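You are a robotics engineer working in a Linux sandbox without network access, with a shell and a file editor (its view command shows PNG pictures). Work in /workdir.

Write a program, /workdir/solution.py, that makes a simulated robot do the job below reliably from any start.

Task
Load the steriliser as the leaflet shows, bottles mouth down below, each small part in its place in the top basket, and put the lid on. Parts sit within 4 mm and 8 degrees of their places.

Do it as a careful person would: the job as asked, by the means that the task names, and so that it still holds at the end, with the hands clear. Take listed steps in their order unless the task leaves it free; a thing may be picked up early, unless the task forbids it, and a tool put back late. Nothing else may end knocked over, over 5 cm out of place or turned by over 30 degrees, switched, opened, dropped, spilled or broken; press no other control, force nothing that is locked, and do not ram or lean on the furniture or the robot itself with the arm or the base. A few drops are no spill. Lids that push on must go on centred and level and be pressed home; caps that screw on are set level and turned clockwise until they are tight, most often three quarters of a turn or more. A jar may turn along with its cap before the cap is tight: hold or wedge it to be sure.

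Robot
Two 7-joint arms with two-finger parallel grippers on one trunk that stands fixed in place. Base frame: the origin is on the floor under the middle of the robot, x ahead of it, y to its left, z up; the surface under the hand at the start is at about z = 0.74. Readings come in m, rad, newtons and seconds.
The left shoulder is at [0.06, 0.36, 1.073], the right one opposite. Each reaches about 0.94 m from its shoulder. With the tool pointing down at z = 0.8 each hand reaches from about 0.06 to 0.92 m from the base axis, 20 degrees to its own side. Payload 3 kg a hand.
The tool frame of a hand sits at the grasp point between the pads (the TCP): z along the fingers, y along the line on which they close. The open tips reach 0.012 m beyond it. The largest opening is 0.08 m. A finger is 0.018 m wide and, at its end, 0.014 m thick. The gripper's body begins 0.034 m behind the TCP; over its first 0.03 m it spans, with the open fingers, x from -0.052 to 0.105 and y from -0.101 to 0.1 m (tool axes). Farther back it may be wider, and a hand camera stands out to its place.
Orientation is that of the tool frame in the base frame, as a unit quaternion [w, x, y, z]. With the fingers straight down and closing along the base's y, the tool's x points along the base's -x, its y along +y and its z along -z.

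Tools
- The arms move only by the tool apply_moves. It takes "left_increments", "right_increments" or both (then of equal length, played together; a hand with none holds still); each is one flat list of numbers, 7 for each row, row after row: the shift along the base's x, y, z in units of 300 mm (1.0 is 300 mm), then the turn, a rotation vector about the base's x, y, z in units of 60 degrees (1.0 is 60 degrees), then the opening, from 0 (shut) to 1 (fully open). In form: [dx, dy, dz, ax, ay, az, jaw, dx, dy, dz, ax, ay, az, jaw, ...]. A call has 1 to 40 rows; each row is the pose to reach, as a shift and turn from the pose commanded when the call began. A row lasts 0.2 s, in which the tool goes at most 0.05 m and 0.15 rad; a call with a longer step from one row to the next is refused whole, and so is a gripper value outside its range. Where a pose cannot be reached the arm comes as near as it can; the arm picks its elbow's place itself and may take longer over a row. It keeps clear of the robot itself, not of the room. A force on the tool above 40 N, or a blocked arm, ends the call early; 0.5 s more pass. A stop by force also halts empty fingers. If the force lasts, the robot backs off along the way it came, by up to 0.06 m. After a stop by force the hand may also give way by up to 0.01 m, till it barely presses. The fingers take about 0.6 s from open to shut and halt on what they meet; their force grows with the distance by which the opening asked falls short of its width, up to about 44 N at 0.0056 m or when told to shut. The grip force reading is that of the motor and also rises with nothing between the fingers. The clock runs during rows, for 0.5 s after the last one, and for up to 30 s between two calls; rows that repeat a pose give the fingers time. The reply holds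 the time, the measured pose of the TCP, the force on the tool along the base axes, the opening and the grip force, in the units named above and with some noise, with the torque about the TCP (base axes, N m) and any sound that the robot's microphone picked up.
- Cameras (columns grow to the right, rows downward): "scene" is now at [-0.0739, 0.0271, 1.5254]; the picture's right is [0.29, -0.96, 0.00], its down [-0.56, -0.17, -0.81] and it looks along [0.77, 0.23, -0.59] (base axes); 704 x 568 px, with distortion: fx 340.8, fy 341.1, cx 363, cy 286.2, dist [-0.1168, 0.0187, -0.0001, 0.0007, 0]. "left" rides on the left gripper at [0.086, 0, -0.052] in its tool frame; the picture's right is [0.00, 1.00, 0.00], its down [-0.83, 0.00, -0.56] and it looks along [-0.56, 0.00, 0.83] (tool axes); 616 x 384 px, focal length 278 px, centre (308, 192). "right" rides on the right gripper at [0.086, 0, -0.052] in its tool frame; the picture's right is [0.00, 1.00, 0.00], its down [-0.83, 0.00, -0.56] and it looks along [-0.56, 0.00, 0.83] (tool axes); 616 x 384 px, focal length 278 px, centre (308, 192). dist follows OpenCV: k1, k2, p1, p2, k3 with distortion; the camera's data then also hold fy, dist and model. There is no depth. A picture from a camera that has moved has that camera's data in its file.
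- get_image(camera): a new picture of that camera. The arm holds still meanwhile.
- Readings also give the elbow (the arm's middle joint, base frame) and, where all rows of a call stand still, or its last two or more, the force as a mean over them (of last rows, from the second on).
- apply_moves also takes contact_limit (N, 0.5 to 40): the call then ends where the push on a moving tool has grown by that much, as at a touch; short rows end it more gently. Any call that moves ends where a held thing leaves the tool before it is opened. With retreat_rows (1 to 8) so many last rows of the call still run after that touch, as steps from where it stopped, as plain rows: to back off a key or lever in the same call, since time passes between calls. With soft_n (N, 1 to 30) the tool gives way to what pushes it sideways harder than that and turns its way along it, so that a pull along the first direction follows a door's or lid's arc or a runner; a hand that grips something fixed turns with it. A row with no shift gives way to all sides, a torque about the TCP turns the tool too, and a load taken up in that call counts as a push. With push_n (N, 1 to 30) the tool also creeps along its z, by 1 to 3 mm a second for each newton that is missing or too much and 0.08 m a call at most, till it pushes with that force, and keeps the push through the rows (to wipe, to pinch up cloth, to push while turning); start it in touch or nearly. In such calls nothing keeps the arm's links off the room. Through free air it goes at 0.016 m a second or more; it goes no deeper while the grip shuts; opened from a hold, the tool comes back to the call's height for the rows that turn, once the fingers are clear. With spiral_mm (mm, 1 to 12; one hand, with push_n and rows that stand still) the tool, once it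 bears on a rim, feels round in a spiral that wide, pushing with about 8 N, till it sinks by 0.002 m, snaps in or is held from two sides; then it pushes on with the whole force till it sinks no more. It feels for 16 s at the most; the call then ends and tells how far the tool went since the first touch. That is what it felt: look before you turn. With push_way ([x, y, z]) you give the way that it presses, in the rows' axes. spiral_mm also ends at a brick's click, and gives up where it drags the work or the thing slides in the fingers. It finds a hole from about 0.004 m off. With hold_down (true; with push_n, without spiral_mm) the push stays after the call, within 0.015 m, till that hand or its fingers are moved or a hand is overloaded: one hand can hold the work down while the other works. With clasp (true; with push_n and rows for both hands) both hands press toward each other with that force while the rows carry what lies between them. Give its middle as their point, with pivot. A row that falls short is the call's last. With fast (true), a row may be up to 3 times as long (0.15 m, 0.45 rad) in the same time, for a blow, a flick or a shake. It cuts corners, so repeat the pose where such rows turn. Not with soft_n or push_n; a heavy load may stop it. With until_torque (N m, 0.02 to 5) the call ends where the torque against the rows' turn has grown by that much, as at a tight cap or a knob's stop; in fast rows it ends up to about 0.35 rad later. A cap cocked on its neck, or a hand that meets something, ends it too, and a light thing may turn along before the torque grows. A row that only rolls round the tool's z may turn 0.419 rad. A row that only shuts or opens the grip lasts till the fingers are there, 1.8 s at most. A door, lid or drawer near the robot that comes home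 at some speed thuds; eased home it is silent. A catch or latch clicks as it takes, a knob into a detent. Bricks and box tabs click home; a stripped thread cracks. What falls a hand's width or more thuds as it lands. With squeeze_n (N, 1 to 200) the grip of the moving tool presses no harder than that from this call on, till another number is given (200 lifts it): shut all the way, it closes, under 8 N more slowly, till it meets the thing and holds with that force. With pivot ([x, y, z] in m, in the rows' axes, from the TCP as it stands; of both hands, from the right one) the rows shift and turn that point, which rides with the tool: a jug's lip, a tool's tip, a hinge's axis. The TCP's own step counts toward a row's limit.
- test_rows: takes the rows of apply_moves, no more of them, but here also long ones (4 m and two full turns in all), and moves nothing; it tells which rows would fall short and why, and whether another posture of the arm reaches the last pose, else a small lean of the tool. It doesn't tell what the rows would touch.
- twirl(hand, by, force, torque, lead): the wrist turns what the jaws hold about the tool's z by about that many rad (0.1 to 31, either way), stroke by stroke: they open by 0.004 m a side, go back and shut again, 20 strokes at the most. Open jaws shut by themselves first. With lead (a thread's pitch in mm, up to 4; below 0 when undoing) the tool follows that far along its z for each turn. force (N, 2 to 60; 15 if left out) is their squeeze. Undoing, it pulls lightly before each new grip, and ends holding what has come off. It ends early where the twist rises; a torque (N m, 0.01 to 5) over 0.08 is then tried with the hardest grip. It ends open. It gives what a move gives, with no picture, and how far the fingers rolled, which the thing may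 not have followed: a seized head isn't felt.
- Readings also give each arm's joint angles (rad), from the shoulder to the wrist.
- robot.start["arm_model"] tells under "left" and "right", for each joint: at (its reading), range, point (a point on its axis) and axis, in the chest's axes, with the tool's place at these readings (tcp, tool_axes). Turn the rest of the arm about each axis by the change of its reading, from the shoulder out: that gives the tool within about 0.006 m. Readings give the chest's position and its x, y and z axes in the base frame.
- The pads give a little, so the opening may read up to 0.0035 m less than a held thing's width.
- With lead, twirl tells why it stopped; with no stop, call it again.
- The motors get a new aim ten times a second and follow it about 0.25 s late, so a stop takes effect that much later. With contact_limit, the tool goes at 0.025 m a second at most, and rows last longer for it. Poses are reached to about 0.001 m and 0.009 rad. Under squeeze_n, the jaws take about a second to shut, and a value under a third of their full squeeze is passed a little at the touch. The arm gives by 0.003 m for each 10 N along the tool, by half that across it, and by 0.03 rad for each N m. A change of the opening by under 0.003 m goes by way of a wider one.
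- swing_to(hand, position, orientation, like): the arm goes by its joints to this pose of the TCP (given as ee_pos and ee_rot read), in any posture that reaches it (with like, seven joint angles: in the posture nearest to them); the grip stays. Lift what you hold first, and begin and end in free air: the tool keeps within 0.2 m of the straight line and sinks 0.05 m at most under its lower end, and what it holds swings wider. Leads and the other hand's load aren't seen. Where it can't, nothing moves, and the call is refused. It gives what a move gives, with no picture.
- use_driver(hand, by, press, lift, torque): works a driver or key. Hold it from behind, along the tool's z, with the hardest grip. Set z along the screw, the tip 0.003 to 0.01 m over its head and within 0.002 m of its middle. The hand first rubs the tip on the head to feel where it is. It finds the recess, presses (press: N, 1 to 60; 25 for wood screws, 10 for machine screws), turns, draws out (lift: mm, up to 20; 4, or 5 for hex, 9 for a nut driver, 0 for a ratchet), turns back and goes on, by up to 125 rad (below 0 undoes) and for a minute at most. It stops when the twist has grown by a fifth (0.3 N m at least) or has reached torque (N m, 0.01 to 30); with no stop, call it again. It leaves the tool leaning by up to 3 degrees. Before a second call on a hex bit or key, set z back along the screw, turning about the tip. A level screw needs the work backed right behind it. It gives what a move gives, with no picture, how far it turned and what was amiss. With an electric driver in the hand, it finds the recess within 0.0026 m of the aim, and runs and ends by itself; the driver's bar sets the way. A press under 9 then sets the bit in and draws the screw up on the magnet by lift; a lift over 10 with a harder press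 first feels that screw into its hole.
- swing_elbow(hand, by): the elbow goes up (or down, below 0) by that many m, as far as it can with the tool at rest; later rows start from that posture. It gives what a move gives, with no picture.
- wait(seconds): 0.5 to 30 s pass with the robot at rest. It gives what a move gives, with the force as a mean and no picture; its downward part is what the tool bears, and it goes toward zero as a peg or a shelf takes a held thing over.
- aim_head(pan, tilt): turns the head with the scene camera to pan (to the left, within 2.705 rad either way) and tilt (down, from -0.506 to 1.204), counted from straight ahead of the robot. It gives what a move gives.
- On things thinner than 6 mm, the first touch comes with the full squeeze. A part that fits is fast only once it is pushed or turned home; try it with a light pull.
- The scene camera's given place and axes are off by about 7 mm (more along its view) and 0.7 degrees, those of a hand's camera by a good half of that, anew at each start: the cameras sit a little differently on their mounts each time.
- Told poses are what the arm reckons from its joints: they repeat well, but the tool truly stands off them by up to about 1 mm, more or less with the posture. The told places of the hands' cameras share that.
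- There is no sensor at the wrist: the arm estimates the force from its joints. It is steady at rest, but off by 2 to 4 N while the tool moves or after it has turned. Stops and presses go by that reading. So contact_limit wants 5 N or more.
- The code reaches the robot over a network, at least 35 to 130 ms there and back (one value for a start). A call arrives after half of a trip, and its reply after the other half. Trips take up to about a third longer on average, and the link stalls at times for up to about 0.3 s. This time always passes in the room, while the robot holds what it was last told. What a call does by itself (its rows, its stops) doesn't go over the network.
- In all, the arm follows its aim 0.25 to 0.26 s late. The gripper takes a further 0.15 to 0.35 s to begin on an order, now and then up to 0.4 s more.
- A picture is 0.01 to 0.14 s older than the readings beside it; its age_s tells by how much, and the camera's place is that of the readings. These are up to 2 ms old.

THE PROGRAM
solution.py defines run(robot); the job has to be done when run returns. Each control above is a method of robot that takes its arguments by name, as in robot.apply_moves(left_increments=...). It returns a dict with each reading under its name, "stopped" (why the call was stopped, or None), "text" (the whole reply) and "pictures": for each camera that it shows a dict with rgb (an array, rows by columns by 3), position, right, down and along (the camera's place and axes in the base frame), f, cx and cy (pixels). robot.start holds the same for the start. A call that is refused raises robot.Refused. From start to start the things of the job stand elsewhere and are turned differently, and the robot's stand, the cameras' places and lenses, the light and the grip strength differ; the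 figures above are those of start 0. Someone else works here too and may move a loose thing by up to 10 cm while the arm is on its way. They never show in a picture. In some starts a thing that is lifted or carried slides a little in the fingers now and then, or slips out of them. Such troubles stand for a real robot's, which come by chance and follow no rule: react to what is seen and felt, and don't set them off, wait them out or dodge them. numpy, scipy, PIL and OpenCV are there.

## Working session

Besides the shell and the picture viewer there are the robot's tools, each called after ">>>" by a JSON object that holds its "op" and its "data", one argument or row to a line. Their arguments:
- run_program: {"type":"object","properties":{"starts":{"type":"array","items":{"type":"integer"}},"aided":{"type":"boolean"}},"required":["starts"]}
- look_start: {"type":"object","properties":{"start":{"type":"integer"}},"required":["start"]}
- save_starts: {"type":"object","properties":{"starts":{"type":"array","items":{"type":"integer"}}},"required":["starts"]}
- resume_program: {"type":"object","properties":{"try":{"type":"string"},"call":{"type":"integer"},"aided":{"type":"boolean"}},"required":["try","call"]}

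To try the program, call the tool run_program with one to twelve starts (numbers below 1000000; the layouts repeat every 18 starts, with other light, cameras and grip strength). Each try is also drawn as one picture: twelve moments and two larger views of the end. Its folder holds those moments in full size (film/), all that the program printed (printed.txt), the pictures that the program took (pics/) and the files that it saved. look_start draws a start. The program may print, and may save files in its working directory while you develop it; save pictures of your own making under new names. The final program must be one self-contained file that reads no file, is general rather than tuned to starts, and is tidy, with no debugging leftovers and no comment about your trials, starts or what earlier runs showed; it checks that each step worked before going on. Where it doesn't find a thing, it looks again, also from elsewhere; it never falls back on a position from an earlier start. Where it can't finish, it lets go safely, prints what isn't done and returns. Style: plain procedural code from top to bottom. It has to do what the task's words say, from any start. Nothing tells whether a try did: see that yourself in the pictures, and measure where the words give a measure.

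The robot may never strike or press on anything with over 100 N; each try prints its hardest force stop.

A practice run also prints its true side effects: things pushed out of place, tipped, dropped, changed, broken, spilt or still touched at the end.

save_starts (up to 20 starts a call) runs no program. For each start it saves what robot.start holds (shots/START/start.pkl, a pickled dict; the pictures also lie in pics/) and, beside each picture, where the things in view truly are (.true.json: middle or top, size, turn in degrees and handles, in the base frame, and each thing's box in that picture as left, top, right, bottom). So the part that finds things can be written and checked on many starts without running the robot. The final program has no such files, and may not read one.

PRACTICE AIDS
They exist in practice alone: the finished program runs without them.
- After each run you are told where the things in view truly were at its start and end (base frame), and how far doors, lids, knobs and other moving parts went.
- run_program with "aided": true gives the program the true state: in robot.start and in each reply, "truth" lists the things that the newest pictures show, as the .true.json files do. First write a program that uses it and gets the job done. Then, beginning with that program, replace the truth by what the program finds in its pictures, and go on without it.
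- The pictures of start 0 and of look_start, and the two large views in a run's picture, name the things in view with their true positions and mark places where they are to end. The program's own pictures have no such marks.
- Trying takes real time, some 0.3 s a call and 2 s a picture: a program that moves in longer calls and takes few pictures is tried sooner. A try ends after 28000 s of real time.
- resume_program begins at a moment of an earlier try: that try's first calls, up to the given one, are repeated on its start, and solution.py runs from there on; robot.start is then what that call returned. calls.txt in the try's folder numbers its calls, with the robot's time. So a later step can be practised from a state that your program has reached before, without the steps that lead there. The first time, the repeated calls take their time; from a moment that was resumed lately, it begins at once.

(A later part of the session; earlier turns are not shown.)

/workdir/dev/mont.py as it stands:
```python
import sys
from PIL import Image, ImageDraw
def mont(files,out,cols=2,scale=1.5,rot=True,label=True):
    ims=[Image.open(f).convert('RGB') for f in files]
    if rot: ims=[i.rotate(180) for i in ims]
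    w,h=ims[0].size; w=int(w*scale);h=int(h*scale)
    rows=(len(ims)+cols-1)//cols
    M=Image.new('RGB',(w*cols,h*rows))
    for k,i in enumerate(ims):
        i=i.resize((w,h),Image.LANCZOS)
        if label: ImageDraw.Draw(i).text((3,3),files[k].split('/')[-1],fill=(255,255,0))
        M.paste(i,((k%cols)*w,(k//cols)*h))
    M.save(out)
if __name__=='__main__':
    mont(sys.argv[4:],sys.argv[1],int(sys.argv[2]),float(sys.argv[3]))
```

View /tmp/e1.png

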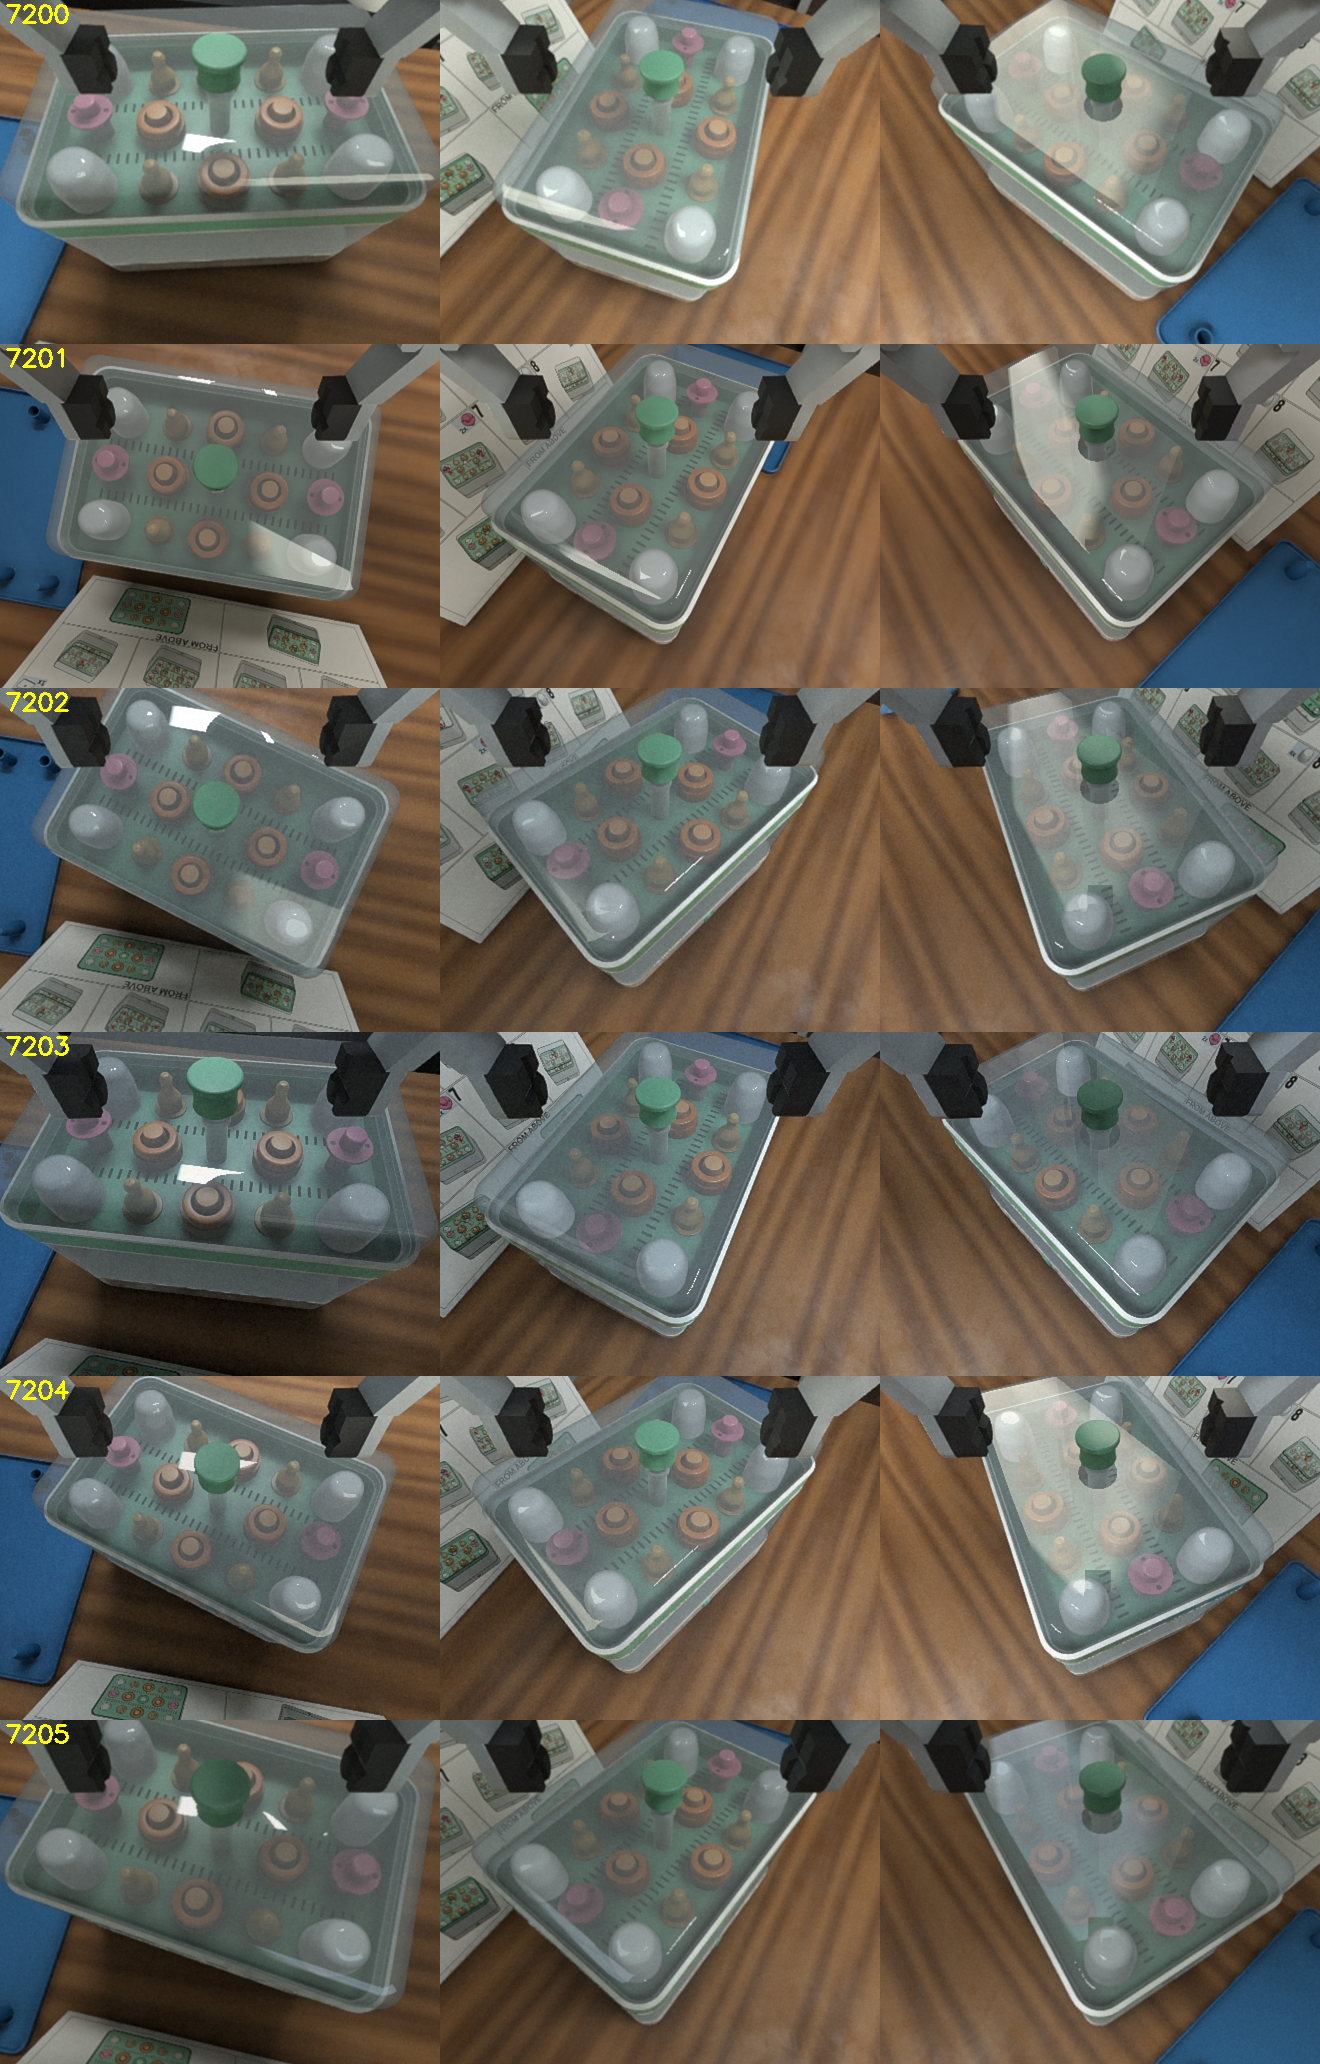

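View /tmp/e2.png

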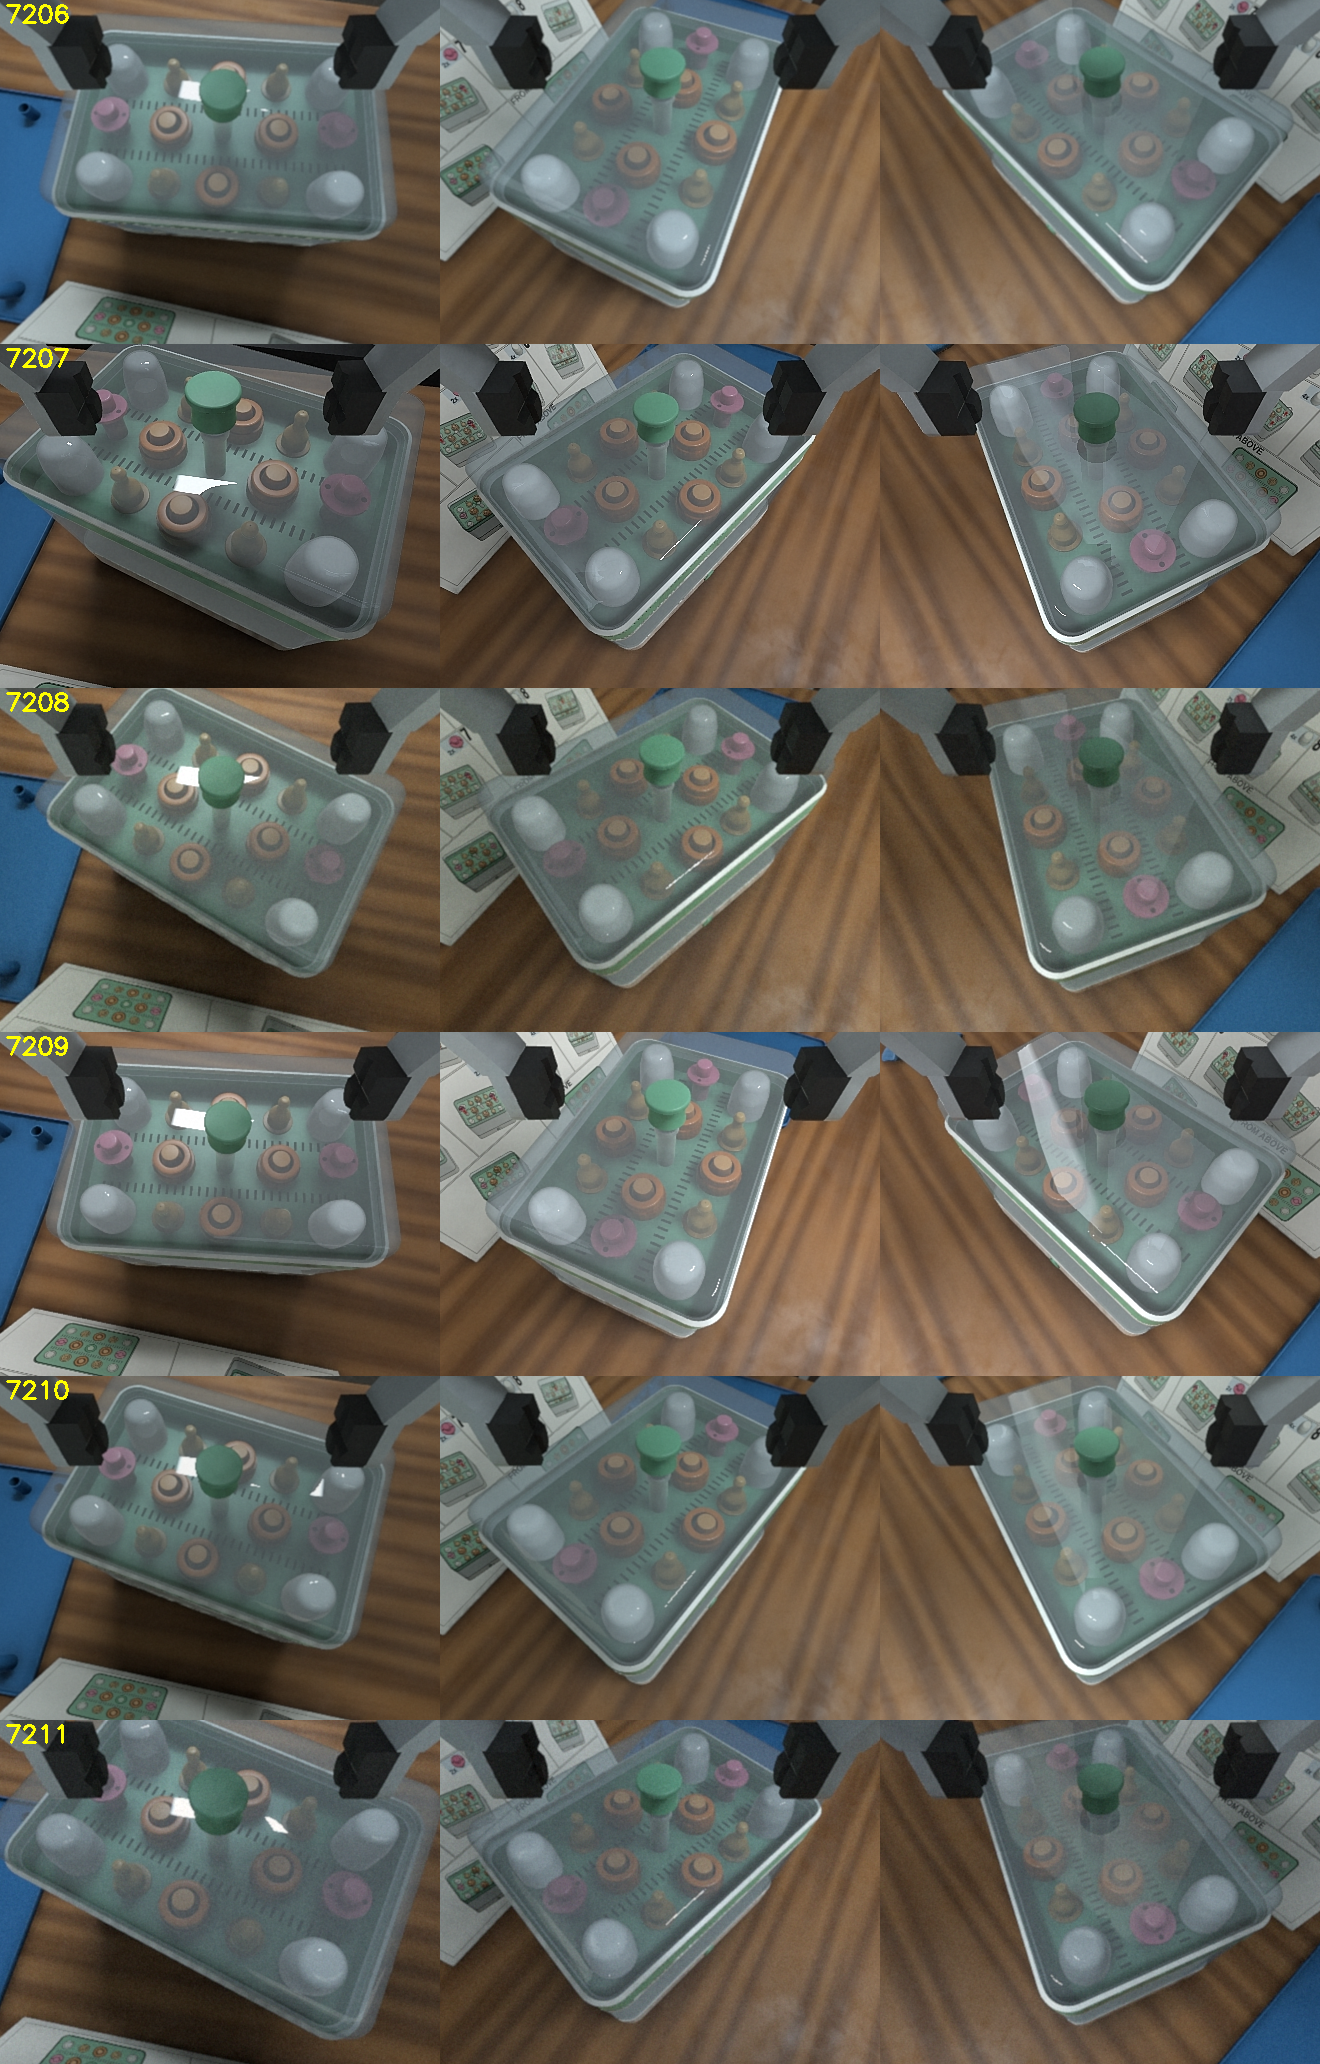

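View /tmp/a.png

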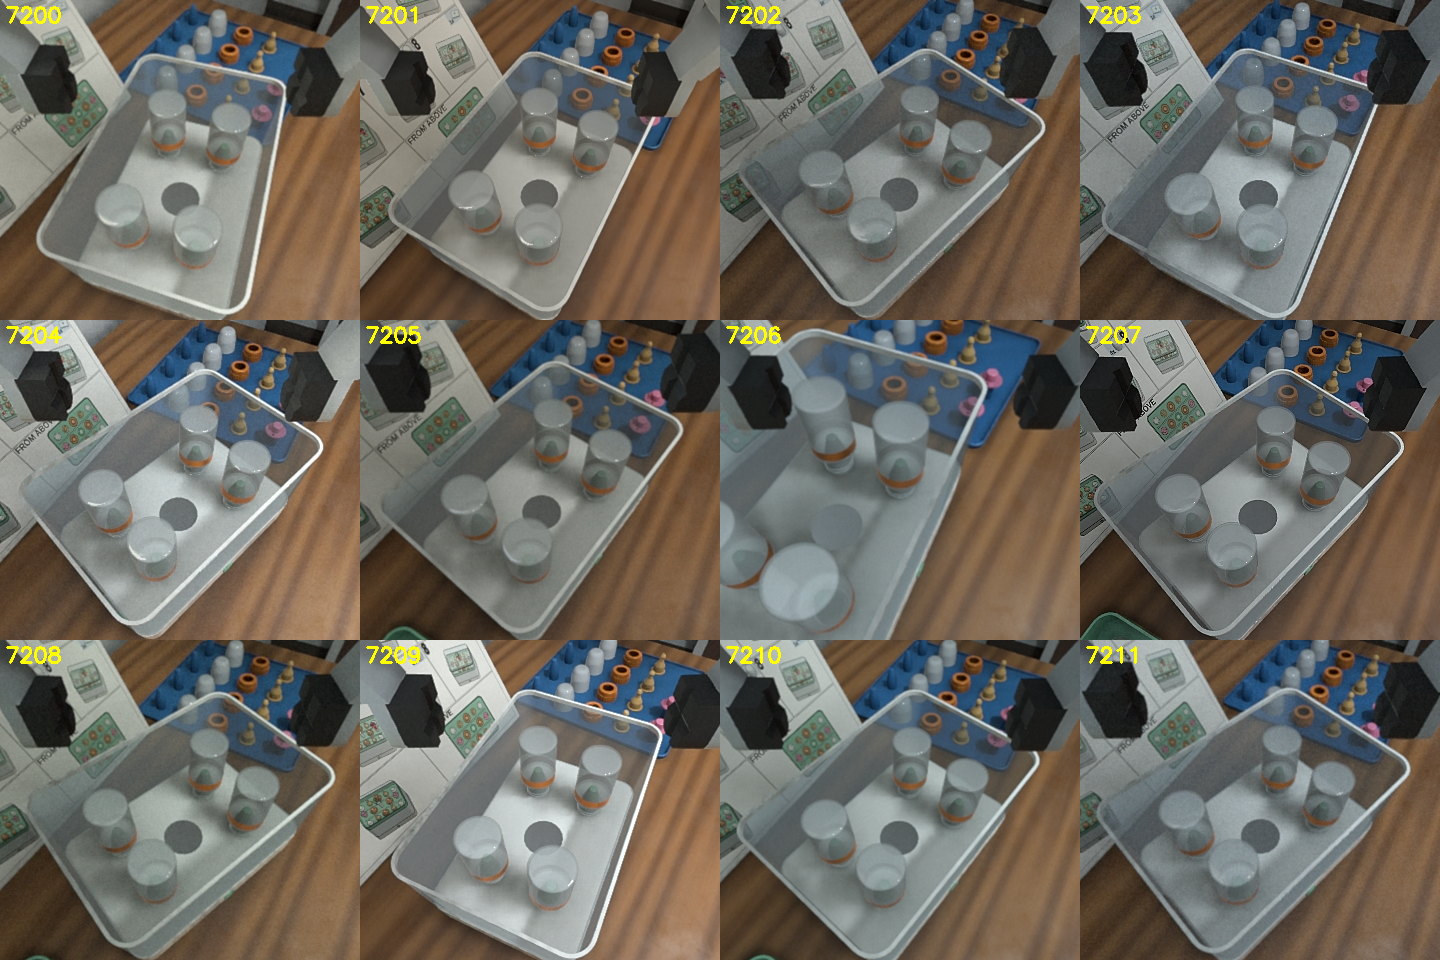

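```bash
cd /workdir/runs/025_start7211 && tail -45 calls.txt | cut -c1-170; ls pics/*.png | tail -14 | tr '\n' ' '; echo; cd ../025_start7202; ls pics/*.png | sed -n 33,56p | tr '\n' ' '
```

```text
243 557.5 s get_image
244 560.8 s apply_moves
245 562.1 s apply_moves
246 563.5 s apply_moves
247 563.5 s get_image
248 568.9 s apply_moves
249 575.1 s apply_moves
250 576.5 s apply_moves
251 576.5 s get_image
252 581.6 s apply_moves
253 581.6 s get_image
254 586.7 s apply_moves
255 586.7 s get_image
256 595.9 s apply_moves
257 599.2 s apply_moves
258 599.3 s get_image
259 601.9 s apply_moves
260 603.6 s apply_moves
261 606.3 s apply_moves
262 607.2 s apply_moves
263 608.8 s apply_moves
264 611.2 s apply_moves
265 611.2 s get_image
266 616.5 s apply_moves
267 616.6 s get_image
268 621.7 s apply_moves
269 621.7 s get_image
270 632.1 s apply_moves
271 635.3 s apply_moves
272 635.3 s get_image
273 638.0 s apply_moves
274 639.7 s apply_moves
275 644.2 s apply_moves
276 644.2 s get_image
277 650.8 s apply_moves
278 652.0 s apply_moves
279 653.1 s apply_moves
280 653.1 s get_image
281 655.9 s apply_moves
282 655.9 s get_image
283 661.0 s apply_moves
284 661.0 s get_image
285 666.1 s apply_moves
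286 666.2 s get_image
287 669.7 s apply_moves
pics/286_right.png pics/290_left.png pics/292_left.png pics/295_left.png pics/298_left.png pics/305_left.png pics/307_left.png pics/310_left.png pics/313_left.png pics/317_left.png pics/321_left.png pics/324_left.png pics/326_left.png pics/328_left.png 
pics/112_left.png pics/114_left.png pics/118_right.png pics/123_right.png pics/127_right.png pics/131_right.png pics/136_right.png pics/141_left.png pics/143_left.png pics/145_left.png pics/149_right.png pics/153_right.png pics/157_right.png pics/160_right.png pics/163_right.png pics/165_right.png pics/168_right.png pics/170_right.png pics/174_right.png pics/179_right.png pics/181_right.png pics/185_right.png pics/190_right.png pics/192_right.png 
```

```bash
cd /workdir/runs && python3 ../dev/mont.py /tmp/a.png 3 0.8 025_start7211/pics/{298,305,307,310,313,317}_left.png 025_start7202/pics/{160,163,165}_right.png 025_start7202/pics/{127,141}_*.png 025_start7202/pics/168_right.png
```

```text
(no output)
```

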